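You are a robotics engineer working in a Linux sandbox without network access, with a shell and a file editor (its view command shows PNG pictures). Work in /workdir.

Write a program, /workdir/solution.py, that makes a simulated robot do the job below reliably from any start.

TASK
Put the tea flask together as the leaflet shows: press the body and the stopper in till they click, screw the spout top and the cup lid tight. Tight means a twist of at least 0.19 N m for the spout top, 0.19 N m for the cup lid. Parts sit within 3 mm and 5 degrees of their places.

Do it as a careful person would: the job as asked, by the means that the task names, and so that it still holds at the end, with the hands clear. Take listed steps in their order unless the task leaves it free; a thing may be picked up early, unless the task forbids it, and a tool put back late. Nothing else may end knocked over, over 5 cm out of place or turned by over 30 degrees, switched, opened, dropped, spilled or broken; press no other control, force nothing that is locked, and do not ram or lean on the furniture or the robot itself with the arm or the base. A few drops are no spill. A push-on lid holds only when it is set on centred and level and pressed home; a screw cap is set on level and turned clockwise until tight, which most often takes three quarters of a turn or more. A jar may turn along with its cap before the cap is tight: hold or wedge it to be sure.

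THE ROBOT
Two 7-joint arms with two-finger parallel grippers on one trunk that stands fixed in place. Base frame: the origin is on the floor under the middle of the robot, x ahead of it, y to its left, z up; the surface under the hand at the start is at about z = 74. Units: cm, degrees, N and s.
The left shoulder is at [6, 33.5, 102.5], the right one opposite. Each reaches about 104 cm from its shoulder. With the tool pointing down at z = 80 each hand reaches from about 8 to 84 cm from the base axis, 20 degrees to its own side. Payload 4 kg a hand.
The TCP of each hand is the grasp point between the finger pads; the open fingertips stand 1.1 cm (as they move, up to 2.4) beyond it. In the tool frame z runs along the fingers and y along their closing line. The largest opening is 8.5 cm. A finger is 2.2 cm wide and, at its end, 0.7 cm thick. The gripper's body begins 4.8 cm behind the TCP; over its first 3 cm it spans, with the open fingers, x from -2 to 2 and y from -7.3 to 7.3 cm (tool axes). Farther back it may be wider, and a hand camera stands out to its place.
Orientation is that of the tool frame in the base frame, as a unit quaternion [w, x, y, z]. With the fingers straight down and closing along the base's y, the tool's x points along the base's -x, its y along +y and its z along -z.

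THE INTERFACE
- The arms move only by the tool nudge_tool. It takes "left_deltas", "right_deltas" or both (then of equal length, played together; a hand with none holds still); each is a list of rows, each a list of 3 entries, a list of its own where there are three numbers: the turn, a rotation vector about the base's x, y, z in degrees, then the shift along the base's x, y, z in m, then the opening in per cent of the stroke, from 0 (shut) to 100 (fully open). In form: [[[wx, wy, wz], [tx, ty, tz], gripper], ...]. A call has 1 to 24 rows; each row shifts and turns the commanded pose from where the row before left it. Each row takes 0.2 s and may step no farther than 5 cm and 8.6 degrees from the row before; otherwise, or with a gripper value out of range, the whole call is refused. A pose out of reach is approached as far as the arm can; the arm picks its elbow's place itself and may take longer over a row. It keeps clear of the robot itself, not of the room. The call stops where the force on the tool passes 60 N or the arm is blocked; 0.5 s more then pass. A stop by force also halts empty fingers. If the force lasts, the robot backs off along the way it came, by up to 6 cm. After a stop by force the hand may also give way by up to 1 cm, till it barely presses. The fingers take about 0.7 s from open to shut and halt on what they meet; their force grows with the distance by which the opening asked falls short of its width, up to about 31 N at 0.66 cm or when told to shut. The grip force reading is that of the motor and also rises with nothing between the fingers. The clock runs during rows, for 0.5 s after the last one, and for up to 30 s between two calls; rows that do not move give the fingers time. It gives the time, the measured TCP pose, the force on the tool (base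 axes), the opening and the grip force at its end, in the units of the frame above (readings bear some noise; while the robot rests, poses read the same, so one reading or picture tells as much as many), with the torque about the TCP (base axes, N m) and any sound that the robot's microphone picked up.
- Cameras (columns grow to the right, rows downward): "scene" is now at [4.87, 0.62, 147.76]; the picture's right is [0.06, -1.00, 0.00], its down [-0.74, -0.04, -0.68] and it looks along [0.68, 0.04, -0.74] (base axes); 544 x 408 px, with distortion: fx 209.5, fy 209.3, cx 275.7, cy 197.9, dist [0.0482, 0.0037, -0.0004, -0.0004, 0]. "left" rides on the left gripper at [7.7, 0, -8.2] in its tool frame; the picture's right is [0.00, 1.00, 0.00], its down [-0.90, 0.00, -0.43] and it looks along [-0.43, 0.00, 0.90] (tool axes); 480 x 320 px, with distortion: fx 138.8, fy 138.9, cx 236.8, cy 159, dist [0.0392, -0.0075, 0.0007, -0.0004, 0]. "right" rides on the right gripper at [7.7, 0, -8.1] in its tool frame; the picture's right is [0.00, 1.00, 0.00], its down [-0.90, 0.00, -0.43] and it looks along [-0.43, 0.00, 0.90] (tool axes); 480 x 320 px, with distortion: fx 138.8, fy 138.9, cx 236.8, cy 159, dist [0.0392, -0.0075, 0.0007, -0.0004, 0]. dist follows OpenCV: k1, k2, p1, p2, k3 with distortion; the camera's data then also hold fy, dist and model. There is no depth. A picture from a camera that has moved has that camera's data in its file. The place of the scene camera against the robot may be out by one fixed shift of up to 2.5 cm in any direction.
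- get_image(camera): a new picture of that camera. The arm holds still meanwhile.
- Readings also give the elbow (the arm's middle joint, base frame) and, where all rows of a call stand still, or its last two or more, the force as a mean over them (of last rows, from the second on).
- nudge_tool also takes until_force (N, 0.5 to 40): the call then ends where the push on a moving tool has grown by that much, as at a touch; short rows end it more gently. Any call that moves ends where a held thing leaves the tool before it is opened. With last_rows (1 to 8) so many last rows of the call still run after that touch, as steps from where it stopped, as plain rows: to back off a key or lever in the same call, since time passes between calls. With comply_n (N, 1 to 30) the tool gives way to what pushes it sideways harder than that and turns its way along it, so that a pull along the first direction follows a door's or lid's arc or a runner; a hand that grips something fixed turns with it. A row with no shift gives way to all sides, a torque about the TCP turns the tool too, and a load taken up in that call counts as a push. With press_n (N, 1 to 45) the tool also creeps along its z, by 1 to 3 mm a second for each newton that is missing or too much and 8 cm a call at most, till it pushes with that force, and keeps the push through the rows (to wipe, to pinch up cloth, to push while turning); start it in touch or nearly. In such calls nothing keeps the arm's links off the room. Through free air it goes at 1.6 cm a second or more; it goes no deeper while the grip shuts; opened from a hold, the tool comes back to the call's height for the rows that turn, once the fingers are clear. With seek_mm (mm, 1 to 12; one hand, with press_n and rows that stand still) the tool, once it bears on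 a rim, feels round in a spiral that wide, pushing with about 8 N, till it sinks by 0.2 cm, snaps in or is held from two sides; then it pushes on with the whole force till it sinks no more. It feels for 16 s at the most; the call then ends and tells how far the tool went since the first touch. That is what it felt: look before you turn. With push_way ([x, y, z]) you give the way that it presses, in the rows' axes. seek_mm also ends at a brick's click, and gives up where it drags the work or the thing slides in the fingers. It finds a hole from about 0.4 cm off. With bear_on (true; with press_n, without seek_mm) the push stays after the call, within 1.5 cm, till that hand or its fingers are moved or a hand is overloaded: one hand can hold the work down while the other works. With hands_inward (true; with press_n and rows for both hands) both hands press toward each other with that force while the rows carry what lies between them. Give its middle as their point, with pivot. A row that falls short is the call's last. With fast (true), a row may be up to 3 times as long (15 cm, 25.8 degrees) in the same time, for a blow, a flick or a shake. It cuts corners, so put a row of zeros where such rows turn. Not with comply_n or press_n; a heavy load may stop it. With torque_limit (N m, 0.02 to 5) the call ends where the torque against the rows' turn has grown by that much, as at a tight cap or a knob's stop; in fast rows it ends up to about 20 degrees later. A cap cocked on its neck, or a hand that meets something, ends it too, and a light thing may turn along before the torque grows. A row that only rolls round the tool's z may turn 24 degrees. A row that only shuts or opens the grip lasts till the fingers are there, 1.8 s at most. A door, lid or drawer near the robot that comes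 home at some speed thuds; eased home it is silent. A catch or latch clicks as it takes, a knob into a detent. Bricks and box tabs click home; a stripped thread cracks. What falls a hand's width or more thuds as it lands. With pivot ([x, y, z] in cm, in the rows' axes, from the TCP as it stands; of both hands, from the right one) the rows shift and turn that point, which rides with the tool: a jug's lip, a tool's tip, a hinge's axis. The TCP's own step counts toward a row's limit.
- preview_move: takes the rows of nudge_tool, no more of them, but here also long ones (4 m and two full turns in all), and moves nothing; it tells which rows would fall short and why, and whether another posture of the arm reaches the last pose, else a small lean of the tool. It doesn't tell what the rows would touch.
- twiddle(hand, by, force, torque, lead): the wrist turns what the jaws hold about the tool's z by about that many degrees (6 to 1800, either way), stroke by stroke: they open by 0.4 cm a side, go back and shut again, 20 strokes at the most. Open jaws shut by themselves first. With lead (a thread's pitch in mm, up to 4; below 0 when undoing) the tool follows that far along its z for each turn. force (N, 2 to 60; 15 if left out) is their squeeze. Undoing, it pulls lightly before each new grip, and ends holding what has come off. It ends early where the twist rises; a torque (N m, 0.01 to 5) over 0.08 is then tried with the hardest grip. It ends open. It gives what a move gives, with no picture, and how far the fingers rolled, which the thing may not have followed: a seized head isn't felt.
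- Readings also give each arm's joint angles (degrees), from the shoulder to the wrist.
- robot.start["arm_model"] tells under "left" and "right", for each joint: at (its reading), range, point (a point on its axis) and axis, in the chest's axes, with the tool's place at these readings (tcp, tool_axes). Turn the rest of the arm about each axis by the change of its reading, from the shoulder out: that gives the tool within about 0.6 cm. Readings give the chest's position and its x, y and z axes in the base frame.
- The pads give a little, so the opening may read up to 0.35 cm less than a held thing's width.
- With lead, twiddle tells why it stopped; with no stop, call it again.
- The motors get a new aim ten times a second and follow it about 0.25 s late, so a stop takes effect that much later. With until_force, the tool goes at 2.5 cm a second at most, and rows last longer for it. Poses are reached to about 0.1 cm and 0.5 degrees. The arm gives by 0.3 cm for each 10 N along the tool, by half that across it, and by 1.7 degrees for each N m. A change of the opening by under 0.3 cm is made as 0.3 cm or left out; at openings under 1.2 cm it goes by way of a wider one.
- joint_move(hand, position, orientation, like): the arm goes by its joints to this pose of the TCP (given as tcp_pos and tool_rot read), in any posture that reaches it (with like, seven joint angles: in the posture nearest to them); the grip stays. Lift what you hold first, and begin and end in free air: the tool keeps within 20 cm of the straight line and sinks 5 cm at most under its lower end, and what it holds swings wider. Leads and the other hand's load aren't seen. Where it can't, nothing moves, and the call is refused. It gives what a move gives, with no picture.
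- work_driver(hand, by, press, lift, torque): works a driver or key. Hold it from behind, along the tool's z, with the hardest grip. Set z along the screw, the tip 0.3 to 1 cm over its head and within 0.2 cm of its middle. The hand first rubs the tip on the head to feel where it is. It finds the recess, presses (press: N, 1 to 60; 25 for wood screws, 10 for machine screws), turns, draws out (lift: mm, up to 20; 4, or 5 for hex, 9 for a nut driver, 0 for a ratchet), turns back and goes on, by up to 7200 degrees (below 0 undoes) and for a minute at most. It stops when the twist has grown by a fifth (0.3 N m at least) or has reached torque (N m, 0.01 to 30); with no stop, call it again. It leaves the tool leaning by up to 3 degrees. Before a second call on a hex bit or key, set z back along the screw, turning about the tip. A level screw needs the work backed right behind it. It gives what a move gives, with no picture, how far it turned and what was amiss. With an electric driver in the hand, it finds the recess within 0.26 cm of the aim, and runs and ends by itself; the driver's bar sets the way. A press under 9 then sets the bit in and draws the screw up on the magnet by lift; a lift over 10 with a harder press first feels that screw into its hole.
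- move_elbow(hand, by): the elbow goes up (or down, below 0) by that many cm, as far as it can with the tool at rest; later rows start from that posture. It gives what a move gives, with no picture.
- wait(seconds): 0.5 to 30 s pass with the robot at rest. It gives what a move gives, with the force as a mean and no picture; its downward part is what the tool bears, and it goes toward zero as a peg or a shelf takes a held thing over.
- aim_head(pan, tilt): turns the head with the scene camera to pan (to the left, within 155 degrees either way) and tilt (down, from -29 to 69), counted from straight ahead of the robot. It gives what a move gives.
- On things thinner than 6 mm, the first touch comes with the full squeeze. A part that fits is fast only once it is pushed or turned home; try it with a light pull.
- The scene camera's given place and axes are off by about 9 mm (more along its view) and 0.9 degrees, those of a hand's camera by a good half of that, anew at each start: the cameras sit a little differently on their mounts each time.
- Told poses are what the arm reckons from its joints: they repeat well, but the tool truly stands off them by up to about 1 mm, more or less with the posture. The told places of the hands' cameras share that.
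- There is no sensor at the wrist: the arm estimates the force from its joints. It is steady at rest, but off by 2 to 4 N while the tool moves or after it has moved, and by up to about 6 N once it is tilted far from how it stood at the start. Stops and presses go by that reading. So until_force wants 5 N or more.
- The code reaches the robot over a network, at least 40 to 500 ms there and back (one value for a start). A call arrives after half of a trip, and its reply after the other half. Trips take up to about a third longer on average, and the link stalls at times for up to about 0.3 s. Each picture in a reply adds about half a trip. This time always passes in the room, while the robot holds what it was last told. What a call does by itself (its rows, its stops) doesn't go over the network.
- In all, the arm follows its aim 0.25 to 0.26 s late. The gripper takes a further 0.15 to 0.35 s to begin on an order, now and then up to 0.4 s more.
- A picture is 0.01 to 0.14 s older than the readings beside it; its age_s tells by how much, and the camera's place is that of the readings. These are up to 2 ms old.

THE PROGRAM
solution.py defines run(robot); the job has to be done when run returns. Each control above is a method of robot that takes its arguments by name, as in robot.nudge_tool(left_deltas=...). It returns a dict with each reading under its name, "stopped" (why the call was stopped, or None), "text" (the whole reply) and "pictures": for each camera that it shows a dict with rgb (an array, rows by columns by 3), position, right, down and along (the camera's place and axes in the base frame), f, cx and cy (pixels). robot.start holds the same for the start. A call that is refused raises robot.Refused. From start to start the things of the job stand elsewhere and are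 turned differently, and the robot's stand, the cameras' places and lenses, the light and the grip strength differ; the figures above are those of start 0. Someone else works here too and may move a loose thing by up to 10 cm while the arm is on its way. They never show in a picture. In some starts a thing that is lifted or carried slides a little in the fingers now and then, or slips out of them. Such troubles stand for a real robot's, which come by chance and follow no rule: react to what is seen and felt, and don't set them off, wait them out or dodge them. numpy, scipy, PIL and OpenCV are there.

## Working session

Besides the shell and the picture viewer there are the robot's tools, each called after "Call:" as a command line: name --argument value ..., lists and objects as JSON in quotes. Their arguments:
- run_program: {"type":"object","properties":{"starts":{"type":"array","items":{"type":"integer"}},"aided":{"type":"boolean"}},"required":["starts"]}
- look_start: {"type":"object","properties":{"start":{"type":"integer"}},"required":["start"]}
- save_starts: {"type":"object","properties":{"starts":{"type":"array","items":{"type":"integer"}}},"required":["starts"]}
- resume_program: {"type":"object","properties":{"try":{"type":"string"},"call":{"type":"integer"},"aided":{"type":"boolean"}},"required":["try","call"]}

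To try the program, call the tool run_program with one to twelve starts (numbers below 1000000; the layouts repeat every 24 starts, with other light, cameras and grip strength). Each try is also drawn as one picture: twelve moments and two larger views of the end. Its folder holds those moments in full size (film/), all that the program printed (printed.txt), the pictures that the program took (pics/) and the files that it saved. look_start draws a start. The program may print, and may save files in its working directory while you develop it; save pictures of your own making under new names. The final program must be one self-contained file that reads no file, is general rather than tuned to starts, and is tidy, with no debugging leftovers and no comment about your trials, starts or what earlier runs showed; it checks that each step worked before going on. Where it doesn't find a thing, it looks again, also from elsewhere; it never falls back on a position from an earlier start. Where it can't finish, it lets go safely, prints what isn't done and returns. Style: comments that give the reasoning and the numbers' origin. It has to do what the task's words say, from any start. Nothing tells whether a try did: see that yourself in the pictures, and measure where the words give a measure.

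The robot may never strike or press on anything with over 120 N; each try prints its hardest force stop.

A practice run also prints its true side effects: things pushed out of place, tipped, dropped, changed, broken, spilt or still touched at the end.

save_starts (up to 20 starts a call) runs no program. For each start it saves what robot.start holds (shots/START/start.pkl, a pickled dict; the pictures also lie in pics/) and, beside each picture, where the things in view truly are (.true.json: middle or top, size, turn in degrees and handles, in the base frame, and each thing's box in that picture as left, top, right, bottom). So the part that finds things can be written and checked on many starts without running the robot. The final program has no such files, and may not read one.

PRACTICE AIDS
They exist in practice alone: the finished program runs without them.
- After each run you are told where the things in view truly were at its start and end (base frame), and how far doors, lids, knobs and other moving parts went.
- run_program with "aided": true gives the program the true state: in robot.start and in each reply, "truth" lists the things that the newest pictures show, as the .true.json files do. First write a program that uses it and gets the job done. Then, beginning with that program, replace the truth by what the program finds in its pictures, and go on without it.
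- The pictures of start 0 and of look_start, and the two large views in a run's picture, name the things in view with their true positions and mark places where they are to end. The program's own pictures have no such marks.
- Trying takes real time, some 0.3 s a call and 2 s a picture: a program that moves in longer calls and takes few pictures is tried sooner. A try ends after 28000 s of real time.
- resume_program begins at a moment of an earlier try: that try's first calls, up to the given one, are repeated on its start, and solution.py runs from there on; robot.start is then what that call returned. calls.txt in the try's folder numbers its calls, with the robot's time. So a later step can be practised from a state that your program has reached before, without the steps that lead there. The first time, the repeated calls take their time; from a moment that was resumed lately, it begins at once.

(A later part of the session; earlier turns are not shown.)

```bash
cd /workdir; dev/build.sh final; cat src/40_arms.py src/50_plan.py
```

```text
1960 solution.py
# ---------------------------------------------------------------------------------------------
# The arms
# ---------------------------------------------------------------------------------------------

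UPPER_ARM, FOREARM, HAND = 42.1, 31.4, 30.95       # link lengths, from the robot's arm model
STROKE = 8.5


class Load(namedtuple("Load", "part pose width")):
    """A held part, its pose in the tool frame, and its width between the pads."""

    @property
    def upright(self):
        """The tool's pitch at which it stands upright."""
        x, _, z = self.pose.R[:, 2]
        return np.degrees(np.arctan2(x, -z))


def centred(pose):
    """A pose in the tool frame as the closed fingers leave it: its axis midway between them."""
    x, _, z = pose.R[:, 2]
    swing = np.degrees(np.cross(pose.R[:, 2], unit(np.array([x, 0, z]))))
    return Pose(pose.p * [1, 0, 1], turn(swing) @ pose.R)


class Hand:
    """One arm: its readings, its moves, and what it can reach."""

    def __init__(self, robot, side):
        self.robot, self.side = robot, side
        self.sign = 1 if side == "left" else -1
        self.shoulder = np.array([6.0, 33.5 * self.sign, 102.5])
        # At home the fingers lean back, out of the head's view, while the upper arm still leans
        # forward: where that stands upright the shoulder may flip over.
        self.home = Pose(np.array([22.5, 39.0 * self.sign, 91.0]), pointing(0, -30))
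        self.aim, self.load = STROKE, None
        self.clicked = False          # whether a push fit has been heard to snap in
        self.read(robot.start)

    def read(self, reply):
        w, x, y, z = reply[self.side + "_tool_rot"]
        self.pose = Pose(np.array(reply[self.side + "_tcp_pos"], float),
                         Rotation.from_quat([x, y, z, w]).as_matrix())
        self.opening = reply[self.side + "_grip_width"]
        self.elbow = np.array(reply[self.side + "_elbow"], float)
        angles = reply[self.side + "_joint angles"]
        self.swivel = abs(angles[2])                 # of the elbow, out of the upright
        self.roll = -self.sign * angles[6]           # anticlockwise, seen from above

    def call(self, control, **arguments):
        try:
            reply = getattr(self.robot, control)(**arguments)
        except self.robot.Refused as refusal:
            raise Mishap(f"the {self.side} arm refused a move: {refusal}") from refusal
        self.read(reply)
        self.clicked |= any(line.startswith("heard") and "snap" in line for line in reply["text"].split("\n"))
        return reply

    def play(self, way, step=4.0, rest=1, **options):
        """Goes through these poses in rows of step cm at most. Returns the last reply.

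        The rows start from the measured pose, so the resting rows at the end matter: without them
        the reading lags, and the next move overshoots by as much. The arm's aim moves in whole
        millimetres, and turns by no less than about half a degree."""
        rows, last, grip = [], self.pose, float(np.clip(100 * self.aim / STROKE, 0, 100))
        for pose in way:
            shift, swing = np.round(pose.p - last.p, 1), turn_between(last.R, pose.R)
            swing *= np.linalg.norm(swing) > 0.4
            count = int(max(np.linalg.norm(shift) / step, np.linalg.norm(swing) / 8.2)) + 1
            rows += count * [[(swing / count).tolist(), (shift / count / 100).tolist(), grip]]
            last = Pose(last.p + shift, turn(swing) @ last.R)
        rows += rest * [[[0, 0, 0], [0, 0, 0], grip]]
        for first in range(0, len(rows), 24):
            reply = self.call("nudge_tool", **{self.side + "_deltas": rows[first:first + 24]}, **options)
            if reply["stopped"]:
                break
        if self.load and self.aim == 0 and not self.holds(self.load.width):
            raise Mishap(f"the {self.load.part.name} slipped out of the fingers")
        return reply

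    def move(self, *way, **options):
        """A move that must reach its end."""
        stopped = self.play(way, **options)["stopped"]
        if stopped or np.linalg.norm(self.pose.p - way[-1].p) > 1.0:
            raise Mishap(f"the {self.side} arm fell short: {stopped}")

    def settle(self, goal):
        """Moves to a pose close by, as nearly as the arm can."""
        for _ in range(3):
            if (np.abs(self.pose.p - goal.p).max() < 0.065
                    and np.linalg.norm(turn_between(self.pose.R, goal.R)) < 0.7):
                break
            self.move(goal, step=2.0)

    def feel_down(self, depth, step, force):
        """Goes straight down that far, or till it is pushed back with a force. Returns what is left."""
        goal = self.pose.shifted(-depth * UP)
        stopped = self.play([goal], step, until_force=force)["stopped"]
        short = self.pose.p[2] - goal.p[2]
        if short > 0.2 and not stopped:          # the arm has given way; its aim is still at the goal
            self.play([self.pose.shifted(short * UP)], step=0.6)
        return short

    def swing(self, goal, posture):
        """Goes to a pose by the joints, which can turn the wrist over as rows can't."""
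        x, y, z, w = Rotation.from_matrix(goal.R).as_quat().tolist()
        self.call("joint_move", hand=self.side, position=goal.p.tolist(), orientation=[w, x, y, z],
                  like=posture)
        self.move(goal)

    def twist(self, by, torque):
        """Turns a cap along its thread of 3.5 mm pitch. Returns why that ended."""
        reply = self.call("twiddle", hand=self.side, by=by, force=25, torque=torque, lead=3.5 * np.sign(by))
        return reply["stopped"] or ""

    def open(self, opening=STROKE):
        self.aim = min(opening, STROKE)
        self.play([], rest=2)
        self.load = None

    def close(self, width):
        """Shuts the fingers with their whole force, and tells whether they hold something that wide."""
        self.aim = 0
        self.play([], rest=2)
        return self.holds(width)

    def holds(self, width):
        return -0.45 < self.opening - width < 0.3        # the pads give by up to 0.35 cm

    def boxes(self, own_camera):
        """The arm as frames with boxes in them, without those that its own camera sits in or behind."""
        boxes = hand_boxes(np.clip(self.opening, 0, STROKE))
        if own_camera:
            return [(self.pose, boxes[:-4])]
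        frames, wrist = [(self.pose, boxes)], self.pose.p - HAND * self.pose.R[:, 2]
        for start, length, half in ((wrist, FOREARM, 5), (self.shoulder, UPPER_ARM, 7)):
            x, y, z = unit(self.elbow - start)
            frames.append((Pose(start, leaning(bearing([x, y]), np.degrees(np.arccos(z)))),
                           np.array([[(-half, -half, -half), (half, half, length + half)]])))
        return frames

    def azimuth(self, spot):
        return bearing(spot - self.shoulder)

    def angles(self, tool):
        """A pose's yaw, pitch and lean, the yaw wound the way in which the wrist has to turn to it."""
        yaw, azimuth = bearing(tool.R[:, 1]) + 90, self.azimuth(tool.p)
        wound = self.roll / 2 if tool is self.pose else 0
        pitch = bearing(heading(yaw) @ tool.R[:, ::2])
        lean = -np.degrees(np.arcsin(np.clip(tool.R[2, 1], -1, 1)))
        return np.array([azimuth + wound + wrap(yaw - azimuth - wound), pitch, lean])

    def strain(self, tool):
        """0 for a pose that is easy to hold with the elbow up, rising to infinity at the arm's limits.

        These are the stretched arm, the upright upper arm, the roll's end (175 degrees), the wrist's
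        bend (117), and the straight wrist, where small moves make the elbow swing widely."""
        z = tool.R[:, 2]
        reach = tool.p - HAND * z - self.shoulder
        span = np.linalg.norm(reach)
        if not 27 < span < UPPER_ARM + FOREARM - 1.2:
            return np.inf
        way, along = reach / span, (FOREARM ** 2 - UPPER_ARM ** 2 + span ** 2) / (2 * span)
        upward = unit(UP - way[2] * way)
        forearm = along * way - np.sqrt(FOREARM ** 2 - along ** 2) * upward
        upper, forearm = reach - forearm, unit(forearm)
        hinge = unit(np.cross(forearm, z))
        bend, twist = np.degrees(np.arccos(np.clip([forearm @ z, hinge @ np.cross(upward, way)], -1, 1)))
        roll = np.degrees(np.arctan2(np.cross(tool.R[:, 1], hinge) @ z, -hinge @ tool.R[:, 1]))
        if not 10 < bend < 110 or abs(roll) > 152 or twist > 125 or upper[:2] @ unit(way[:2]) < 4:
            return np.inf
        # The arm spares its wrist a far clockwise roll by swinging its elbow to the left: to the wall.
        if self.side == "left" and (upper[1] > 6 or roll > 80 + 35 * ramp(upper[1], -8, -20)):
            return np.inf
        return ramp(bend, 28, 10) + ramp(abs(roll), 60, 152) + ramp(twist, 60, 125) + ramp(span, 69, 73)


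# ---------------------------------------------------------------------------------------------
# Planning
# ---------------------------------------------------------------------------------------------

# The flask is built where the left hand reaches it from above and the right one from the side.
HOME = np.array([43.0, -5.0, TABLE])
HOLD_HEIGHT = 8.3         # the right hand holds the bare stretch of body between sleeve and ring
WATCH_FROM = 8.0          # or waits that far back, clear of the left hand's fingers
PLAY = 2.0                # the fingers open that much wider than a part
EASY = 2.6                # a grip that costs less is well within the arm's limits and has room

Grasp = namedtuple("Grasp", "cost hand tool width")


def level_pose(flask, back, height=HOLD_HEIGHT):
    """The right hand's pose beside the flask: level, pointing left, its camera on top."""
    return Pose(np.array([flask[0], flask[1] - 0.7 - back, TABLE + height]), pointing(90, 90))


class Bench:
    """What is known of the table, and the moves that this allows.

    Everything counts as solid down to the table, so a hand that is clear in some pose can also
    get there, and away, straight from above."""

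    def __init__(self, left, right):
        self.left, self.right = left, right
        self.leaflet = None
        self.poses = {}               # of the parts that lie about, and of the flask
        self.flask = BOOT             # what has been built so far
        self.station = None           # "watching" or "holding" while the right hand is at the flask
        self.failed = []              # the tool's poses in grasps that came to nothing
        self.unseen = []              # footprints of where something unknown may stand

    @property
    def site(self):
        """Where the flask is, or is to be."""
        pose = self.poses.get(self.flask)
        near = pose is not None and flat(pose.p - HOME) < (3 if self.flask is BOOT else 11)
        return pose.p if near else HOME

    def others(self, part):
        return [(other, pose) for other, pose in self.poses.items() if other is not part]

    def work_zone(self, finished):
        """The right arm's room at the flask, as footprints of its knuckles, its wrist with the camera,
        and its forearm; with finished, also the most that it and the flask will take."""
        x, y, _ = self.site
        back = 0 if self.station == "holding" and not finished else WATCH_FROM
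        rows = [[x, y - 4 - (0 if finished else back), x, y - 6 - back, 7.5, TABLE + 10.5],
                [x, y - 13, x, y - 30 - back, 5.0, TABLE + 18],
                [x, y - 32, x, y - 32 - back, 7.0, 140.0]]
        return rows + finished * [[x - 2.6, y, x + 2.6, y, 3.1, TABLE + 18.7]]

    def obstacles(self, hand, without=None, planned=False):
        """Footprints of all that this hand must avoid; with planned, while the flask is being built."""
        other = self.right if hand is self.left else self.left
        rows = [[-50, 150, 200, 150, 100, 200], [25, -155, 200, -155, 100, 100]]   # wall, other kit
        rows += self.unseen
        for part, pose in self.others(without):
            rows += part.footprints(pose)
        if planned or (self.station and hand is self.left):
            rows += self.work_zone(planned)
        else:
            x, y, _ = other.home.p               # its knuckles, and its wrist ahead of them
            rows += [[x + 2, y, *other.shoulder[:2], 8.0, 200], [x, y, x + 15, y, 5.5, 200]]
        return np.array(rows)

    def gaps(self, points, obstacles):
        """How far each point is beside, and how far above, each obstacle and the leaflet."""
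        start, run = obstacles[:, :2], obstacles[:, 2:4] - obstacles[:, :2]
        offset = points[:, None, :2] - start
        share = np.clip((offset * run).sum(2) / ((run * run).sum(1) + 1e-9), 0, 1)
        beside = flat(offset - share[..., None] * run) - obstacles[:, 4]
        above = points[:, 2:] - obstacles[:, 5]
        if self.leaflet is None:
            return beside, above
        x, y, z = self.leaflet.pose.local(points).T + [[1.0], [0], [0]]       # it is known to 1 cm
        slope = Leaflet.SLOPE[2] / Leaflet.SLOPE[0]
        return (np.column_stack([beside, np.maximum(-x, np.abs(y) - 22.5)]),
                np.column_stack([above, z - np.clip(slope * x, 0, 28)]))

    def clearance(self, points, obstacles):
        return np.maximum(*self.gaps(points, obstacles)).min()

    def way(self, hand, start, goal, load, obstacles):
        """Poses that lead from start to goal over everything between, or None if there are none.
        Where the hand has no room to turn on the straight way, that bows toward the table's middle."""
        first, last = hand.angles(start), hand.angles(goal)
        for bow in (0, 7, 14):
            count = int(max((flat(goal.p - start.p) + 3 * bow) / 3.3, np.linalg.norm(last - first) / 8)) + 2
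            poses = [Pose(start.p + s * (goal.p - start.p) - hand.sign * bow * np.sin(np.pi * s) * EY,
                          pointing(*(first + s * (last - first)))) for s in np.linspace(0, 1, count)]
            heights = self.heights(poses, load, obstacles)
            if heights.max() < 118:                                 # the arms reach no higher
                poses = [Pose(np.array([*pose.p[:2], z]), pose.R) for pose, z in zip(poses, heights)]
                return poses[:1] + poses + poses[-1:] + [goal]      # a pause keeps each corner square
        return None

    def heights(self, poses, load, obstacles):
        """The height at which to pass each of these poses: one rise and one descent in all. A load
        stays as low as it can, so that it doesn't fall far if it slips. The margins allow for
        the arm's cutting corners and for errors in the places."""
        points, heights = hand_points(STROKE if load is None else load.width), []
        if load is not None:
            points = np.vstack([points, load.pose.world(load.part.hull)])
        for pose in poses:
            cloud = pose.world(points)
            beside, above = self.gaps(cloud, obstacles)
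            near = beside < np.where(above < -40, 0.0, 2.0)        # what is too high can only be passed
            clear = pose.p[2] - min(cloud[:, 2].min() - TABLE, above[near].min(initial=np.inf))
            heights.append(max(clear + 2.5, pose.p[2]) if load is None
                           else max(clear + 1.6, min(poses[0].p[2], poses[-1].p[2])))
        heights = np.max([np.pad(heights, 1, "edge")[k:k + len(poses)] for k in range(3)], 0)
        return np.minimum(np.maximum.accumulate(heights), np.maximum.accumulate(heights[::-1])[::-1])

    def hover(self, part, pose, tool, width):
        """The pose over a grip from which the camera sees the part whole, past the fingertips."""
        lowest = tool.world(hand_points(min(width + PLAY, STROKE)))[:, 2].min()
        return tool.shifted(max(5.0, pose.world(part.hull)[:, 2].max() + 2.5 - lowest) * UP)

    def difficulty(self, hand, part, pose, tool, width, obstacles):
        """The cost of gripping or releasing a part so; infinite if it can't be done. The least gaps
        are a few times the millimetre to which the hand and the parts are placed."""
        cost = hand.strain(tool)
        if cost < np.inf:
            cost += hand.strain(self.hover(part, pose, tool, width).shifted(3 * UP))
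        if cost == np.inf:
            return cost
        opening = min(width + PLAY, STROKE)
        body = tool.world(hand_points(opening, 8))              # palm, wrist and camera
        room = self.clearance(tool.world(hand_points(opening)), obstacles)
        if (room < 0.35 or body[:, 2].min() < TABLE + 0.7
                or tool.world(hand_points(opening, 4))[:, 2].min() < TABLE + 0.3
                or self.clearance(body, np.array(part.footprints(pose))) < 0.2):
            return np.inf
        return cost + 3 * ramp(room, 2.0, 0.0) ** 2

    def grasp_at(self, hand, part, pose, yaw, pitch, obstacles):
        """The easiest grip with that yaw and pitch. A lying part leaves no choice of yaw, so there
        the hand may lean round it to reach farther; the long body may be taken anywhere along it."""
        best = Grasp(np.inf, hand, None, None)
        for lean, along in product((0, 12, -12, 22, -22) if pose.lying else (0,),
                                   (None, 5.5, 3.0, 8.0) if part is BODY and pose.tilt > 20 else (None,)):
            tool, width = part.grip(pose, pointing(yaw, pitch, lean), along)
            cost = (abs(wrap(yaw - hand.azimuth(pose.p))) / 300 + abs(pitch) / 40 + abs(lean) / 20
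                    + 0.6 * bool(along) + 1.5 * sum(tool.resembles(old) for old in self.failed))
            if cost < best.cost and (not lean or tool.world(hand_points(width))[:, 2].min() > TABLE + 0.2):
                cost += self.difficulty(hand, part, pose, tool, width, obstacles)
                if cost < best.cost:
                    best = Grasp(cost, hand, tool, width)
        return best

    def grasps(self, hand, part, pose, pitches, planned=False):
        """The ways in which this hand can grip a part, the easiest first."""
        if part is RING:            # the loop must lie between the fingers
            yaws = bearing(pose.R[:, 0]) + np.array([0, 12, -12, 180, 192, 168])
        elif pose.lying:
            yaws = bearing(pose.R[:, 2]) + np.array([0, 180])
        else:
            yaws = hand.azimuth(pose.p) + np.arange(-120, 121, 20)
        obstacles = self.obstacles(hand, part, planned)
        found = [self.grasp_at(hand, part, pose, *angles, obstacles) for angles in product(yaws, pitches)]
        return sorted((grasp for grasp in found if grasp.tool), key=lambda grasp: grasp.cost)

    def ready(self, part, pose):
        """Whether the building can go on with a part there: the flask on its site, any other part
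        upright, out of the right arm's way, and free for the left hand from straight above."""
        if pose.tilt > 20 or part is self.flask:
            return pose.tilt <= 20 and flat(pose.p - self.site) < 3
        return (self.clearance(pose.world(part.hull), np.array(self.work_zone(True))) > 1.5
                and bool(self.grasps(self.left, part, pose, [0], planned=True)))

    def free_spots(self, part, near, lying=False):
        """Spots where a part would have room, the best first and no two close together. The left
        hand, pointing down, reaches 69 cm from its shoulder, and most easily about 52."""
        if part is self.flask and not lying:
            return [HOME]
        spots = grid(np.arange(44.0 if lying else 39.0, 72, 1.5), np.arange(-26.0, 37, 1.5))
        extent = part.height / 2 + 1 if lying else part.radius + (1.5 if part is RING else 0)
        room = self.gaps(spots, self.obstacles(self.left, part, planned=not lying))[0].min(1) - extent
        cost = (3 * ramp(room, 5.5, 1.0) + flat(spots - near) / 40
                + ramp(np.abs(flat(spots - self.left.shoulder) - 52), 8, 18))
        cost[(room < 1.5) | (flat(spots - self.left.shoulder) > 69)] = np.inf
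        best = []
        while len(best) < 12 and cost.min() < np.inf:
            best.append(spots[cost.argmin()])
            cost[flat(spots - best[-1]) < 5] = np.inf
        return best

    def releases(self, hand, load, spot, tilt):
        """Poses in which a load can be let go at a spot with a tilt, the easiest first: each as
        (cost, the tool's pose, the part's pose). At steeper pitches the hand would meet the table."""
        part, obstacles, found = load.part, self.obstacles(hand, load.part), []
        pitches = {wrap(load.upright - tilt), wrap(load.upright + tilt)}
        for pitch, offset in product([p for p in pitches if -50 < p < 75], range(-140, 141, 20)):
            R = pointing(hand.azimuth(spot) + offset, pitch)
            pose = part.resting(spot, R @ load.pose.R)
            tool = pose @ load.pose.inverse()
            drop = max(0, TABLE + 0.1 - tool.world(hand_points(load.width)[:36])[:, 2].min())
            tool = tool.shifted(drop * UP)
            cost = self.difficulty(hand, part, pose, tool, load.width, obstacles)
            if drop < 1.5 and cost < np.inf and self.clearance(pose.world(part.hull), obstacles) > 1.0:
                found.append((cost + drop + abs(offset) / 300, tool, pose))
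        return sorted(found, key=lambda release: release[0])

    def carry(self, hand, start, load, spots, tilt, good, limit=np.inf):
        """The first release at one of the spots that the arm can get to and that is good."""
        for spot in spots:
            for cost, tool, pose in self.releases(hand, load, spot, tilt)[:4]:
                if cost < limit and good(pose):
                    way = self.way(hand, start, tool, load, self.obstacles(hand, load.part))
                    if way and all(hand.strain(step) < np.inf for step in way[::2]):
                        return tool, pose
        return None

    def transfer(self, part, pose, hands, tilt, spots, good, limit):
        """A grasp and a release, neither of which costs over a limit, that bring a part to one of
        the spots with a tilt; or None."""
        turning = abs(pose.tilt - tilt) > 20        # a quarter turn must begin at a slant to end at one
        pitches = (-45, -38, -30, 45, 52, 60, 68) if turning else (0, 15, 25, 35, 45, -15, -30)
        grasps = [grasp for hand, pitch in product(hands, pitches)
                  for grasp in self.grasps(hand, part, pose, [pitch])[:2] if grasp.cost < limit]
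        for grasp in sorted(grasps, key=lambda grasp: grasp.cost):
            _, hand, tool, width = grasp
            load, hover = Load(part, tool.inverse() @ pose, width), self.hover(part, pose, tool, width)
            release = self.carry(hand, tool, load, spots, tilt, good, limit)
            if release and self.way(hand, hand.pose, hover, None, self.obstacles(hand)):
                return grasp, release
        return None

    def next_move(self, part, hands, away=()):
        """A transfer that makes a part ready; failing that, one after which another can; failing that,
        one that brings it out into the open; or None. With away, the part only has to make room:
        it must end a hand's width (15 cm) from those points."""
        def direct(pose, hands, limit):
            # A flat part that is let go at a slant of less than its tipping angle falls upright.
            for slant in (0, 30, 50) if part in (BOOT, LID) and pose.tilt > 20 else (0,):
                move = self.transfer(part, pose, hands, slant, final,
                                     lambda end: part is not RING or self.ready(part, end), limit)
                if move:
                    return move
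            return None

        pose = self.poses[part]
        middle = pose.world(part.middle)
        final = [spot for spot in self.free_spots(part, middle)
                 if all(flat(spot - point) > 15 for point in away)
                 and (part is RING or self.ready(part, Pose(spot, np.eye(3))))]
        if away:
            return direct(pose, hands, np.inf)
        both = (self.left,) if self.station else (self.left, self.right)
        spots = self.free_spots(part, (HOME + middle) / 2, lying=True)[:6]
        # The range of pitches lets one transfer right a part by about 115 degrees at the most.
        tilts = [tilt for tilt in sorted(part.tilts) if pose.tilt - 115 < tilt < pose.tilt + 20]
        for limit in (EASY, np.inf):
            move = direct(pose, hands, limit)
            for tilt in tilts:
                move = move or self.transfer(part, pose, hands, tilt, spots,
                                             lambda end: direct(end, both, limit), limit)
            if move:
                return move
        spots = [spot for spot in spots if flat(spot - HOME) < flat(middle - HOME) - 5]
        return self.transfer(part, pose, hands, tilts[-1], spots, lambda end: True, np.inf)

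    def view(self, hand, spot, distance, turned=0, aside=(0, 0)):
        """A pose from which this hand's camera sees a spot that far beyond the TCP, or None."""
        obstacles, best = self.obstacles(hand), (np.inf, None)
        for yaw, pitch in product((0, 30, -30, 60, -60), (0, 15, 30, 45)):
            R = pointing(hand.azimuth(spot) + turned + yaw, pitch)
            tool = Pose(spot - R @ [1.0 + aside[0], aside[1], distance], R)
            cost = hand.strain(tool) + hand.strain(tool.shifted(4 * UP)) + abs(yaw) / 30 + pitch / 30
            if cost < best[0] and self.clearance(tool.world(hand_points(STROKE)), obstacles) > 2.5:
                best = (cost, tool)
        return best[1]
```

```bash
cd /workdir; sed -n 1,380p src/60_job.py
```

```text
# ---------------------------------------------------------------------------------------------
# Keeping track of the parts
# ---------------------------------------------------------------------------------------------

FOUND = 0.45              # a part that is there scores over a half, clutter and shadows under 0.4
FAR = 5.0                 # the doubt about a place that only the scene camera has given
FAINT = 0.32              # enough where it is expected: bare steel may mirror the table
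MIMICS = (BASKET, LID)    # their grey rings also fit on bigger parts, so they are looked for last
TOUCH, BUMP = 6.0, 10.0   # N; the force reading wanders by up to 4 N in a move
# The right hand turns over between these two poses, high above everything. With them go joint
# angles that have the elbow up; the last are those at home.
HIGH_DOWN, DOWN_POSTURE = Pose(np.array([50.0, -39.0, 108.0]), pointing(0)), [-9, 20, 0, 77, 0, 83, 8]
HIGH_LEVEL, LEVEL_POSTURE = level_pose(HOME, 20, 34), [-40, 40, -11, 107, 121, -100, -32]
HOME_POSTURE = [-9, 18, 0, 124, 0, 68, 9]


class Watcher:
    """Moves the cameras about and keeps the bench up to date."""

    def __init__(self, robot):
        self.robot = robot
        self.left, self.right = Hand(robot, "left"), Hand(robot, "right")
        self.bench = Bench(self.left, self.right)
        self.mounts = {"left": Mount(0.7, 5.0), "right": Mount(0.7, 5.0), "scene": Mount(2.0, 0.2)}
        self.doubt = {}               # how far each known place may be off
        self.stay = {}                # a new token for a part each time it has been moved
        self.lost = {}                # where the missing parts were last seen, or None
        self.suspects = set()         # parts that may have been moved and need a close look
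        self.doubted = set()          # the stays that have been suspected before
        self.surveyed = False

    def take(self, camera):
        shot = self.robot.get_image(camera=camera)["pictures"][camera]
        picture = Picture(camera, shot, [box for hand in (self.left, self.right)
                                         for box in hand.boxes(hand.side == camera)])
        return self.prepared(picture)

    def prepared(self, picture):
        self.mounts[picture.camera].correct(picture)
        picture.survey_table(self.bench.leaflet, 1.0 if picture.camera == "scene" else 0.3)
        return picture

    def record(self, part, pose, doubt):
        """Enters a part at a new place."""
        self.lost.pop(part, None)
        self.suspects.discard(part)
        self.bench.poses[part], self.doubt[part], self.stay[part] = pose, doubt, object()

    def lose(self, part, spot):
        self.bench.poses.pop(part, None)
        self.suspects.discard(part)
        self.lost[part] = spot

    def suspect(self, part):
        """Only once for each stay, since shine or shade may make a part hard to see for good."""
        if self.stay[part] not in self.doubted:
            self.doubted.add(self.stay[part])
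            self.suspects.add(part)

    def sure(self, but):
        """The other parts whose places are known well enough to tell what they hide."""
        return [(part, pose) for part, pose in self.bench.others(but) if self.doubt[part] < 1.5]

    # Moving about

    def travel(self, hand, goal, also=()):
        """Goes to a goal over all that is known. A load comes down by feel: something may be there now."""
        obstacles = np.array([*self.bench.obstacles(hand), *also])
        way = self.bench.way(hand, hand.pose, goal, hand.load, obstacles)
        if way is None:
            raise Mishap(f"the {hand.side} hand has no way to its goal")
        way = [hand.pose, *way]
        peak = max(range(len(way)), key=lambda k: (round(way[k].p[2], 1), k))
        if hand.load and way[peak].p[2] > goal.p[2] + 1:
            hand.move(*way[:peak + 1], step=3.6)
            hand.move(*way[peak + 1:], step=2.0, until_force=2 * BUMP)
        else:
            hand.move(*way[1:], step=3.6)

    def park(self, hand):
        """Takes a hand home, and brings its elbow back up if that has swung aside."""
        if hand is self.right and self.bench.station:
            self.leave_station()
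        if np.linalg.norm(hand.pose.p - hand.home.p) > 2:
            self.travel(hand, hand.home)
        if hand.swivel > 30:
            hand.swing(hand.home, HOME_POSTURE)

    def make_room(self, hand):
        """Only one hand at a time works over the table."""
        if hand is self.right:
            self.park(self.left)
        elif not self.bench.station:
            self.park(self.right)
        if hand.swivel > 80:
            self.park(hand)

    def back_off(self):
        """The right hand lets go of the flask, draws back and rises."""
        right = self.right
        self.park(self.left)
        if self.bench.station == "holding":
            right.open()
            self.bench.station = "watching"
            right.move(right.pose.shifted(-WATCH_FROM * EY), step=1.5)
        right.move(right.pose.shifted(max(0, 94 - right.pose.p[2]) * UP), HIGH_LEVEL, step=3.0)

    def leave_station(self):
        self.back_off()
        self.right.swing(HIGH_DOWN, DOWN_POSTURE)
        self.bench.station = None

    def free_hands(self):
        return (self.left,) if self.bench.station else (self.left, self.right)

    def visit(self, spot, distance, turned=0):
        """Brings the nearest free hand's camera to a spot. Returns that hand, or None if none can."""
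        for hand in sorted(self.free_hands(), key=lambda hand: flat(spot - hand.shoulder)):
            for extra in (0, 4, 8):
                view = self.bench.view(hand, spot, distance + extra, turned)
                if view:
                    self.make_room(hand)
                    self.travel(hand, view)
                    return hand
        return None

    # Looking

    def nearest(self, spot):
        poses = self.bench.poses
        return min(poses, key=lambda part: flat(poses[part].world(part.middle) - spot))

    def locate(self, picture, part):
        """A sighting of a part at or near its known place, or None."""
        pose, doubt, others = self.bench.poses[part], self.doubt[part], self.sure(part)
        distance = np.linalg.norm(pose.p - picture.pose.p)
        picture.exclude([other for other in others if np.linalg.norm(other[1].p - picture.pose.p) < distance])
        best = examine(picture, part, pose, others=others)
        if best.score < 0.55 or doubt > 1:
            tilt = min(part.tilts, key=lambda tilt: abs(tilt - pose.tilt))
            area = square(pose.world(part.middle), doubt + 1.5)
            rivals = likeliest(picture, part, [tilt], area, others, yaw=bearing(pose.R[:, 0]))
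            # What lies nearer to another part's place is likelier to be that part.
            rivals = [rival for rival in rivals if self.nearest(rival.fit.pose.world(part.middle)) is part]
            best = max([best] + rivals, key=lambda sighting: sighting.score)
        expected = doubt < FAR and flat(best.fit.pose.p - pose.p) < 0.8
        return best if best.score > (FAINT if expected else FOUND) else None

    def look(self, hand, target=None):
        """Checks and refines the places of the parts that a hand's camera sees well. Tells whether
        the target was found; if not, that counts as lost."""
        picture, mount, poses = self.take(hand.side), self.mounts[hand.side], self.bench.poses
        distance = {part: np.linalg.norm(pose.world(part.middle) - picture.pose.p)
                    for part, pose in poses.items()}
        for part in sorted(poses, key=distance.get):
            pose, others = poses[part], self.sure(part)
            plain = (part in PARTS and distance[part] < min(32, 1.6 * (picture.pose.p[2] - TABLE))
                     and picture.inside(picture.project(pose.world(part.middle)), 25)
                     and visible_edges(picture, part, pose, others)[4] > 0.8)
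            if not plain and part is not target:
                continue
            sighting = self.locate(picture, part)
            if sighting is None:
                if part is target:
                    self.lose(part, pose.world(part.middle))
                elif self.doubt[part] < 1:
                    self.suspect(part)
                continue
            self.suspects.discard(part)
            # An error of a pixel grows with the distance, and again as the view gets more slanted.
            seen, doubt = sighting.fit.pose, 0.6 * (distance[part] / 30) ** 2
            moved = flat(seen.world(part.middle) - pose.world(part.middle))
            if moved > max(self.doubt[part], 2.0 if len(mount.notes) < 12 else 1.0):
                self.record(part, seen, doubt)
            elif part is target or doubt < self.doubt[part]:
                poses[part], self.doubt[part] = seen, doubt
            if seen.tilt < 5 and len(mount.notes) < 60:
                mount.note(picture, part, seen, others, self.stay[part], seen)
        if len(mount.notes) > mount.solved:
            mount.solve()
        return target in poses

    def glance(self, strict=False):
        """Notes the parts that the head doesn't see in their places; unless strict, hidden ones pass."""
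        picture = self.take("scene")
        for part, pose in self.bench.poses.items():
            if part in PARTS:
                score, fit = examine(picture, part, pose, others=self.sure(part))
                if score < FAINT and strict:
                    self.suspects.add(part)
                elif score < FAINT and fit.share > 0.8:
                    self.suspect(part)

    def calibrate(self, hand, tried):
        """Looks at one part from several sides and heights, which tells how the camera sits.
        Prefers a part that hasn't been tried, and returns those that it has looked at."""
        poses, used = self.bench.poses, []
        self.make_room(hand)
        for turned, distance, aside in ((0, 16, (0, 0)), (75, 10, (-1, 3)), (20, 15, (6, -7)),
                                        (-70, 8, (3, 2)), (-20, 7, (0, -1))):
            targets = [part for part in poses if poses[part].tilt < 5]
            targets.sort(key=lambda part: abs(flat(poses[part].p - hand.shoulder) - 52) + 30 * (part in tried)
                         + 12 * (part in (*MIMICS, RING)))           # these show the weakest edges
            for part in targets:
                view = self.bench.view(hand, poses[part].world(part.middle), distance, turned, aside)
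                if view:
                    self.travel(hand, view)
                    self.look(hand, part)
                    used.append(part)
                    break
            if turned != -20:             # places are no better yet than the camera is known
                for part in poses:
                    self.doubt[part] = max(self.doubt[part], 1.4)
        return used

    def find_leaflet(self):
        """Returns a picture of the whole table, with the leaflet found in it."""
        for pan, tilt in ((0, 52), (0, 44), (14, 48), (-14, 48)):
            self.robot.aim_head(pan=pan, tilt=tilt)
            picture = self.take("scene")
            self.bench.leaflet = Leaflet.find(picture)
            if self.bench.leaflet:
                return self.prepared(picture)
        raise GiveUp("the leaflet isn't to be seen, so the arms can't keep clear of it")

    def survey(self):
        """Finds the leaflet and the parts, and learns how the three cameras sit."""
        bench = self.bench
        for hand in (self.left, self.right):
            hand.swing(hand.home, HOME_POSTURE)
        scene, rough = self.find_leaflet(), {}
        for part in (BOOT, STOPPER, SLEEVE, SPOUT, RING, CUP, BODY, *MIMICS):      # the plainest first
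            found = likeliest(scene, part, part.tilts[:1], ROOM, list(rough.items()), 6)
            if found and found[0].score > FOUND:
                rough[part] = found[0].fit.pose
                self.record(part, rough[part], FAR)
            else:
                self.lose(part, None)
        for hand in (self.right, self.left):
            tried = []
            for _ in range(3):                # five measurements fix a camera's six unknowns well
                if len(self.mounts[hand.side].notes) < 5:
                    tried += self.calibrate(hand, tried)
        for part in sorted(rough, key=lambda part: -rough[part].p[1]):
            if part in bench.poses and self.doubt[part] > 1:
                self.confirm(part)
        for part, pose in rough.items():
            if part in bench.poses and pose.tilt < 5 and flat(bench.poses[part].p - pose.p) < FAR:
                self.mounts["scene"].note(scene, part, pose, (), part, bench.poses[part])
        self.mounts["scene"].solve()
        bench.leaflet = Leaflet.find(self.prepared(scene)) or bench.leaflet
        self.surveyed = True

    def confirm(self, part):
        """Has a hand's camera check a part's place from close by."""
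        hand = self.visit(self.bench.poses[part].world(part.middle), 12 + part.height / 2)
        return hand is not None and self.look(hand, part)

    def identify(self, part, spot):
        """Looks closely at what might be a part. Steel may mirror the table, so if the likeness
        is only faint, it is seen from other sides too."""
        area, others = square(spot, 5), self.sure(part)
        for turned in (0, 70, -70):
            hand = self.visit(spot, 10 + part.height / 2, turned)
            found = hand and likeliest(self.take(hand.side), part, part.tilts, area, others)
            if not found or found[0].score < FAINT:
                break
            if found[0].score > FOUND:
                self.record(part, found[0].fit.pose, 0.3)
                return True
        return False

    def search_near(self, part, spot):
        """Looks for a part, lying in any way, around a spot."""
        hand = self.visit(np.array([*spot[:2], TABLE]), 20)
        found = hand and likeliest(self.take(hand.side), part, part.tilts, square(spot, 17), self.sure(part))
        return any(self.identify(part, fit.pose.world(part.middle))
                   for score, fit in (found or [])[:2] if score > FAINT)

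    def search_from_head(self, part):
        """Has a hand look where the head suspects a part; at last with both hands out of its view."""
        self.park(self.left)
        for hand in (self.left, self.right) if self.bench.station else (self.right,):
            self.park(hand)
            found = likeliest(self.take("scene"), part, part.tilts, ROOM, self.sure(part))
            for score, fit in found[:2]:
                if score > FAINT and self.search_near(part, fit.pose.world(part.middle)):
                    return True
        return False

    def search(self, part):
        """Finds a lost part: where it was last, then from the head, then spot by spot. Before that
        last, it is left lost for a new round without the parts that it may have been taken for."""
        spot, poses = self.lost[part], self.bench.poses
        if (spot is not None and self.search_near(part, spot)) or self.search_from_head(part):
            return
        mimics = [mimic for mimic in MIMICS if mimic in poses and part is not LID]
        for mimic in mimics:
            self.lose(mimic, poses[mimic].world(mimic.middle))
        spots = grid([38, 58, 78], [32, 12, -8, -28, -44])
        if not mimics and not any(self.search_near(part, spot) for spot in spots):
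            raise GiveUp(f"the {part.name} can't be found")


# ---------------------------------------------------------------------------------------------
# The job
# ---------------------------------------------------------------------------------------------

PRESS = 35.0              # N; push fits take 30 N at the most
TIGHT = 0.4               # N m; twice what is asked, because the wrist's reading is rough


class Job(Watcher):
    """Handles the parts and builds the flask."""

    def __init__(self, robot):
        super().__init__(robot)
        self.built = []               # the parts that are in their seats
        self.perched = None           # the next part's pose while it sits on the flask
        self.attempts = 0             # at mounting it
        self.moves = 0                # made in setting the parts out
        self.fast = set()             # the parts that have had their full press or twist

    # Picking up and setting down

    def grasp(self, hand, part, pose, tool, width):
        """Comes down on a part from straight above and grips it."""
        hand.aim = min(width + PLAY, STROKE)
        hand.move(tool.shifted((hand.pose.p[2] - tool.p[2]) * UP), rest=3)
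        if hand.feel_down(hand.pose.p[2] - tool.p[2], 0.45, BUMP) > 0.4:
            raise Mishap(f"the fingers met something on the way to the {part.name}")
        if np.abs(hand.pose.p - tool.p).max() > 0.12:
            hand.settle(tool)
        if not hand.close(width):
            raise Mishap(f"the fingers didn't get hold of the {part.name}")
        hand.load = Load(part, centred(hand.pose.inverse() @ pose), width)

    def pick(self, part, grasp):
        """Takes a part from the table, after a last look at it and the others: they may have been moved."""
        _, hand, tool, width = grasp
        bench, poses = self.bench, self.bench.poses
        planned = poses[part]
        bench.failed.append(tool)             # till it has worked
        self.make_room(hand)
        hand.aim = STROKE
        self.travel(hand, bench.hover(part, planned, tool, width))
        self.glance()
        if not self.look(hand, part):
            raise Mishap(f"the {part.name} isn't where it was")
        for other in self.suspects:           # it may be in the way now
            raise Mishap(f"the {other.name} seems to have been moved")
        # The grip follows a small correction of the part's place; a large one calls for a new plan.
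        pose, axis = poses[part], 0 if part is RING else 2
        swing = wrap(bearing(pose.R[:, axis]) - bearing(planned.R[:, axis])) * (part is RING or pose.lying)
        R = leaning(swing)
        tool = Pose(pose.world(part.middle) + R @ (tool.p - planned.world(part.middle)), R @ tool.R)
        if (flat(tool.p - grasp.tool.p) > 1.5 or abs(swing) > 12 or abs(pose.tilt - planned.tilt) > 5
                or bench.difficulty(hand, part, pose, tool, width, bench.obstacles(hand, part)) == np.inf):
            raise Mishap(f"the {part.name} lies otherwise than planned")
        self.doubt[part] = 2.0
        self.grasp(hand, part, pose, tool, width)
        del poses[part], bench.failed[-1]
        hand.move(hand.pose.shifted(2 * UP), step=1.0)

    def set_down(self, hand, tool, pose):
        """Lowers the load till it touches the table, lets go, and looks at how it has come to rest."""
        part, _, width = hand.load
        self.travel(hand, tool.shifted(1.8 * UP))
        hand.feel_down(hand.pose.p[2] - tool.p[2], 0.2, TOUCH)      # it may have slid down a little
        hand.open(width + PLAY)
        if pose.tilt < 60:
            pose = part.resting(pose.world(part.middle), leaning(bearing(pose.R[:, 0])))
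        self.record(part, pose, 2.0)
        hand.move(self.bench.hover(part, pose, tool, width), step=1.2)
        hand.open()
        self.look(hand, part)

    def set_out(self):
        """Makes one move toward having all parts ready. Tells whether one was needed."""
        bench = self.bench
```

```bash
cd /workdir; sed -n 381,760p src/60_job.py
```

```text
        zone = np.array(bench.work_zone(True))
        unready = [part for part, pose in bench.poses.items() if not bench.ready(part, pose)]
        if not unready:
            return False
        # First what is in the way; the body last, so that the hands needn't pass it standing.
        unready.sort(key=lambda part: (part is BODY and bench.clearance(
            bench.poses[part].world(part.hull), zone) > 1.5, part is bench.flask))
        stuck = [bench.poses[part].world(part.middle) for part in unready]
        crowding = [part for part, pose in bench.others(bench.flask)
                    if part not in unready and any(flat(pose.p - point) < 14 for point in stuck)]
        self.moves += 1
        if self.moves > 60:                   # several times what setting out takes
            raise GiveUp("the parts can't be set out")
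        for part in unready if bench.station else unready + crowding:
            move = bench.next_move(part, self.free_hands(), stuck if part in crowding else ())
            if move:
                grasp, release = move
                self.pick(part, grasp)
                self.set_down(grasp.hand, *release)
                return True
        if not bench.station:
            raise GiveUp(f"no hand can get at the {unready[0].name}")
        self.leave_station()
        return True

    # At the flask

    def take_station(self, hold):
        """Brings the right hand level beside the flask, and has it hold the body if asked."""
        bench, right = self.bench, self.right
        watch = level_pose(bench.site, WATCH_FROM)
        if bench.station is None:
            self.park(self.left)
            right.aim = STROKE
            self.travel(right, HIGH_DOWN)
            right.swing(HIGH_LEVEL, LEVEL_POSTURE)
            bench.station = "watching"
        if bench.station == "watching" and np.linalg.norm(right.pose.p - watch.p) > 1.5:
            self.back_off()
            right.move(watch.shifted(7 * UP), step=3.0)
            if right.feel_down(7, 0.5, BUMP) > 1:
                raise Mishap("something lies in the right hand's way")
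        if hold and bench.station != "holding":
            picture, flask = self.take("right"), bench.flask
            fit = fit_edges(picture, flask, bench.poses[flask], (0.5, 0.1, 0.3), reach=6.0)
            self.check_flask(picture, fit)
            right.move(level_pose(fit.pose.p, 3), step=2.0)
            right.play([level_pose(fit.pose.p, 0)], 0.5, until_force=BUMP)
            right.settle(level_pose(fit.pose.p, 0))
            bench.station = "holding"
            if not right.close(2 * BODY.radius):
                self.back_off()
                self.lose(flask, bench.site)
                raise Mishap("the right hand didn't get hold of the flask")

    def check_flask(self, picture, fit):
        if likeness(picture, self.bench.flask, fit, ground=0) < FAINT:
            self.lose(self.bench.flask, self.bench.site)
            raise Mishap("the flask isn't where it was")

    def on_axis(self, height):
        """A part's pose on the flask's axis, with its underside that high over the table."""
        return Pose(np.array([*self.bench.poses[self.bench.flask].p[:2], TABLE + height]), np.eye(3))

    def load_pose(self):
        return self.left.pose @ self.left.load.pose

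    def holding_at(self, spot):
        """The left tool's pose that holds its load upright with its underside at a spot. The fingers
        close along y, so only the right camera need tell how the load sits in them."""
        load = self.left.load
        R = pointing(0, load.upright)
        if np.linalg.norm(turn_between(self.left.pose.R, R)) < 1.0:
            R = self.left.pose.R
        return Pose(spot - R @ load.pose.p, R)

    def sight_flask(self, part):
        """Measures the flask's axis with the left camera, which looks down past the held part."""
        bench, host, load = self.bench, JOINTS[part].host, self.left.load
        picture, flask = self.take("left"), bench.flask
        pose, held = bench.poses[flask], [(load.part, self.load_pose())]
        # A part that sits as it was gripped matches by 0.4 or more. One that has swung would hang lower.
        if max(fit_edges(picture, part, self.load_pose().shifted(-slid * UP), (0.3, 0.1, 0.3), (0, 4, 0),
                         reach=5.0).match for slid in (0, 0.5)) < 0.28:
            raise Mishap(f"the {part.name} has turned in the fingers")
        fit = fit_edges(picture, flask, pose, (0.3, 0.3, 0.02), others=held, reach=5.0)
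        if bench.station != "holding":
            self.check_flask(picture, fit)
        if host in (BASKET, SPOUT):               # these needn't be quite on the body's axis
            seat = JOINTS[host].seat * UP
            fit = fit_edges(picture, host, fit.pose.shifted(seat), (0.1, 0.1, 0.02), reach=2.0,
                            others=held + [(assembled([BODY, RING]), fit.pose)])
        bench.poses[flask] = Pose(np.array([*fit.pose.p[:2], TABLE]), np.eye(3))

    def side_picture(self, others=()):
        """A picture by the right camera, shifted so that it has the flask where the left hand has it."""
        picture, flask = self.take("right"), self.bench.flask
        pose = self.bench.poses[flask]
        fit = fit_edges(picture, flask, pose, (0.3, 0.15, 0.15), others=others, reach=6.0)
        picture.pose = picture.pose.shifted(pose.p - fit.pose.p)
        return picture

    def sight_load(self):
        """Measures with the right camera how the load has slid and tipped between the fingers.
        Tells whether it could."""
        left, flask = self.left, self.bench.flask
        part, expected = left.load.part, self.load_pose()
        picture = self.side_picture([(part, expected)])
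        fits = [fit_edges(picture, part, expected.shifted(dx * EX + dz * UP), (0.3, 0.1, 0.3), (0, 4, 0),
                          [(flask, self.bench.poses[flask])], 5.0)
                for dx, dz in ((0, 0), (0, -0.5), (0.4, 0), (-0.4, 0))]
        fit = max(fits, key=lambda fit: fit.match - 0.1 * np.linalg.norm(fit.pose.p - expected.p))
        clear = fit.match > 0.4 and fit.share > 0.3
        if clear:
            left.load = left.load._replace(pose=centred(left.pose.inverse() @ fit.pose))
        return clear or fit.match > 0.28

    def height(self):
        return self.load_pose().p[2] - TABLE

    def insert(self, part):
        """Lines the held part up over the flask and lowers it a little way into or onto its host.
        The fits have only 1 to 2 mm of play, so it is measured again just above the mouth."""
        left, joint, flask = self.left, JOINTS[part], self.bench.flask
        above, ready = flask.height + 1.3, joint.mouth + 0.35
        left.clicked = False
        self.travel(left, self.holding_at(self.on_axis(above).p - (part.radius + 3.2) * EX))
        self.sight_flask(part)
        left.move(self.holding_at(self.on_axis(above).p), step=2.0)
        seen = self.sight_load()
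        # x is measured against the flask itself, so where the part catches, y is tried on both sides.
        for offset in (0, 0.1, -0.1, 0.2, -0.2):
            left.settle(self.holding_at(self.on_axis(self.height()).p + offset * EY))
            if left.feel_down(self.height() - ready, 0.3, BUMP) > 0.4:
                raise Mishap(f"the {part.name} met the flask too soon")
            for _ in range(3):
                seen |= self.sight_load()
                if not seen:
                    raise Mishap(f"the {part.name} has turned in the fingers")
                before = left.pose.p
                left.settle(self.holding_at(self.on_axis(ready).p + offset * EY))
                if np.linalg.norm(left.pose.p - before) < 0.25:
                    break
            if left.feel_down(0.9, 0.08, TOUCH) < 0.3:
                return
            left.move(left.pose.shifted(0.7 * UP), step=0.5)
        raise Mishap(f"the {part.name} doesn't go in")

    def press_home(self, part):
        """Arm and pads give by 0.5 cm for each 10 N, so the press is aimed well past the seat."""
        for _ in range(2):
            if not self.left.clicked:
                self.left.feel_down(2.6, 0.14, PRESS)
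        if not self.left.clicked:
            raise Mishap(f"the {part.name} didn't click")
        self.fast.add(part)

    def screw_tight(self, part):
        """Lets a cap level itself on its thread, and turns it with a new grip on the flask's axis.
        The thread has two turns; the first call asks for two and a half."""
        tool, width = part.grip(self.on_axis(min(self.height(), JOINTS[part].stop)), pointing(0))
        self.left.open(width + 0.8)
        self.left.settle(tool)
        if not any("rose to the torque" in self.left.twist(900, TIGHT) for _ in range(3)):
            raise Mishap(f"the {part.name} doesn't get tight")
        self.fast.add(part)

    def withdraw(self, part):
        """Lets go and rises, slowly while the fingers are still beside the part."""
        left = self.left
        left.open(part.width(part.reach, np.inf) + 1.4)
        left.move(left.pose.shifted(1.5 * UP), step=0.6, rest=0)
        left.move(left.pose.shifted(7 * UP), step=2.0)

    def find_on_flask(self, part):
        """The part's pose if the right camera shows it on the flask, in its seat or higher up."""
        flask, joint = self.bench.flask, JOINTS[part]
        below = [(flask, self.bench.poses[flask])]
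        picture = self.side_picture([(part, self.on_axis(joint.seat))])
        best = (0.4, None)                # it scores about 0.5 or more if there, and 0.3 or less if not
        for height in np.arange(joint.seat, joint.mouth + 0.5, 0.4):
            fit = fit_edges(picture, part, self.on_axis(height), (0.15, 0.08, 0.25), (0, 3, 0), below)
            score = likeness(picture, part, fit, ground=0) - 0.03 * (height > joint.seat)
            if score > best[0]:
                best = (score, fit.pose)
        return best[1]

    def is_seated(self, part, pose):
        """The task allows 3 mm and 5 degrees."""
        off = pose.p - self.on_axis(JOINTS[part].seat).p
        return (pose.tilt < 4 and np.hypot(off[0], off[2]) < 0.27
                and (part in self.fast or part not in PRESSED + SCREWED))

    def search(self, part):
        """A part that went missing over the flask may well be on it."""
        spot, flask = self.lost[part], self.bench.poses.get(self.bench.flask)
        if (self.bench.station and flask is not None and part is PARTS[len(self.built)]
                and spot is not None and flat(spot - flask.p) < 9):
            self.perched = self.find_on_flask(part)
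            if self.perched:
                del self.lost[part]
                return
        super().search(part)

    def mount(self, part):
        """Brings a part to the flask, or takes it where it sits on it, and makes it fast."""
        bench, left = self.bench, self.left
        pose, self.perched = self.perched, None
        try:
            self.take_station(hold=part not in (BODY, SLEEVE))
            if pose is None:
                grasps = bench.grasps(left, part, bench.poses[part], [0])
                if not grasps:
                    raise Mishap(f"the {part.name} is hemmed in")
                self.pick(part, grasps[0])
                self.insert(part)
            else:
                self.regrip(part, pose)
            left.feel_down(max(0, self.height() - JOINTS[part].stop) + 0.1, 0.2, TOUCH)
            if part in PRESSED:
                self.press_home(part)
            if part in SCREWED:
                self.screw_tight(part)
            self.withdraw(part)
        finally:
            if part not in bench.poses and part not in self.lost and left.load is None:
                self.lose(part, bench.site)

    def regrip(self, part, pose):
        """Grips a part that sits on the flask. One that is cocked or still on the rim is set on anew,
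        and so is a cap that got tight short of its seat: that has crossed its thread."""
        left, joint = self.left, JOINTS[part]
        height = pose.p[2] - TABLE if part in SCREWED else max(pose.p[2] - TABLE, joint.stop)
        tool, width = part.grip(Pose(np.array([*pose.p[:2], TABLE + height]), np.eye(3)), pointing(0))
        left.aim = STROKE
        self.travel(left, tool.shifted((part.height - part.reach + 2) * UP), part.footprints(pose))
        self.grasp(left, part, pose, tool, width)
        crossed = part in SCREWED and part in self.fast
        self.fast.discard(part)
        if crossed and "come off" not in left.twist(-1100, 3 * TIGHT):
            left.open(width + PLAY)
            raise Mishap(f"the {part.name} doesn't come off")
        if crossed or pose.tilt > 4 or height > joint.mouth - 0.3:
            left.move(left.pose.shifted((self.bench.flask.height + 1.3 - self.height()) * UP), step=0.5)
            self.insert(part)

    def add(self, part):
        """Counts a part as built in: from now on it and those before it are one thing."""
        bench = self.bench
        self.built.append(part)
        self.perched, self.attempts, self.left.clicked = None, 0, False
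        if part is not BOOT:
            self.suspects.discard(bench.flask)
            pose = bench.poses.pop(bench.flask)
            bench.flask = assembled(self.built)
            self.record(bench.flask, pose, 0.2)
        print(f"the {part.name} is in place")

    def attempt(self, part):
        """One try at the next part. The boot only has to stand on the site."""
        self.attempts += 1
        if part is BOOT:
            self.add(part)
        elif self.attempts > 8:
            raise GiveUp(f"the {part.name} won't take its seat")
        else:
            self.mount(part)

    def recover(self):
        """Gets the hands empty and up after a mishap, and checks what it may have disturbed."""
        for hand in self.free_hands():
            if hand.load and not hand.holds(hand.load.width):
                self.lose(hand.load.part, hand.pose.p)
                hand.load = None
            if hand.load is None and hand.aim == 0:
                hand.open(hand.opening + PLAY)
            over_flask = flat(hand.pose.p - self.bench.site) < 9
            if hand.pose.p[2] < (100 if over_flask else 90):      # it may be around something
                hand.play([hand.pose.shifted((4 if hand.load else 8) * UP)], 1.0, until_force=2 * BUMP)
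            if hand.load:
                self.put_aside(hand)
            hand.aim = STROKE
        self.bench.unseen.clear()
        if self.surveyed:
            self.glance(strict=True)

    def put_aside(self, hand):
        """Sets down what a hand holds, upright if it can, wherever there is room. It may have been
        stopped by a part that has been moved: that would be within two radii, and a basket high."""
        part, (x, y, _) = hand.load.part, hand.pose.p
        self.bench.unseen.append([x, y, x, y, 7.0, TABLE + BASKET.height])
        spots = self.bench.free_spots(part, hand.pose.p) + self.bench.free_spots(part, hand.pose.p, True)
        for tilt in sorted(part.tilts):
            release = self.bench.carry(hand, hand.pose, hand.load, spots, tilt, lambda pose: True)
            if release:
                self.set_down(hand, *release)
                return
        raise GiveUp(f"there is no room to put the {part.name} down")

    def finish(self):
        """Takes the hands away, and sees from the head that the flask stands by itself."""
        self.park(self.left)
        if self.bench.station:
            self.back_off()
        else:
            self.park(self.right)
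        picture, flask = self.take("scene"), self.bench.flask
        self.check_flask(picture, fit_edges(picture, flask, self.bench.poses[flask], (0.5, 0.5, 0.5)))

    def step(self):
        """Does what is next. Tells whether the job is done."""
        if not self.surveyed:
            self.survey()
        while self.lost:
            self.search(min(self.lost, key=lambda part: (part is LID, part is BASKET)))
        if self.perched:
            part = PARTS[len(self.built)]
            (self.add if self.is_seated(part, self.perched) else self.attempt)(part)
        elif self.suspects:
            self.confirm(self.suspects.pop())
        elif self.set_out():
            pass
        elif len(self.built) < len(PARTS):
            self.attempt(PARTS[len(self.built)])
        else:
            self.finish()
            return True
        return False

    def work(self):
        """Goes on step by step till the job is done, and takes up the thread again after each mishap."""
        for mishaps in range(20):
            try:
                if mishaps:
                    self.recover()
                while not self.step():
                    pass
                return
            except Mishap as mishap:
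                print(mishap)
        raise GiveUp("too much has gone wrong")

    def lower_loads(self):
        """The last resort: lowers what is still held till it touches something, and lets go."""
        for hand in self.free_hands():
            if hand.load:
                hand.feel_down(hand.pose.p[2] - TABLE, 0.5, TOUCH)
                hand.open(hand.opening + PLAY)
                hand.move(hand.pose.shifted(10 * UP), step=1.5)

    def let_go(self):
        """Puts down what is held and takes the hands away, as far as that can still be done."""
        for action in (self.recover, self.lower_loads,
                       lambda: self.park(self.left), lambda: self.park(self.right)):
            try:
                action()
            except (GiveUp, Mishap) as reason:
                print(reason)


def run(robot):
    job = Job(robot)
    try:
        job.work()
        print("the flask is together")
    except GiveUp as reason:
        job.let_go()
        missing = ", ".join(part.name for part in PARTS[len(job.built):]) or "standing the flask up"
        print(f"stopped: {reason}; not done: {missing}")
```

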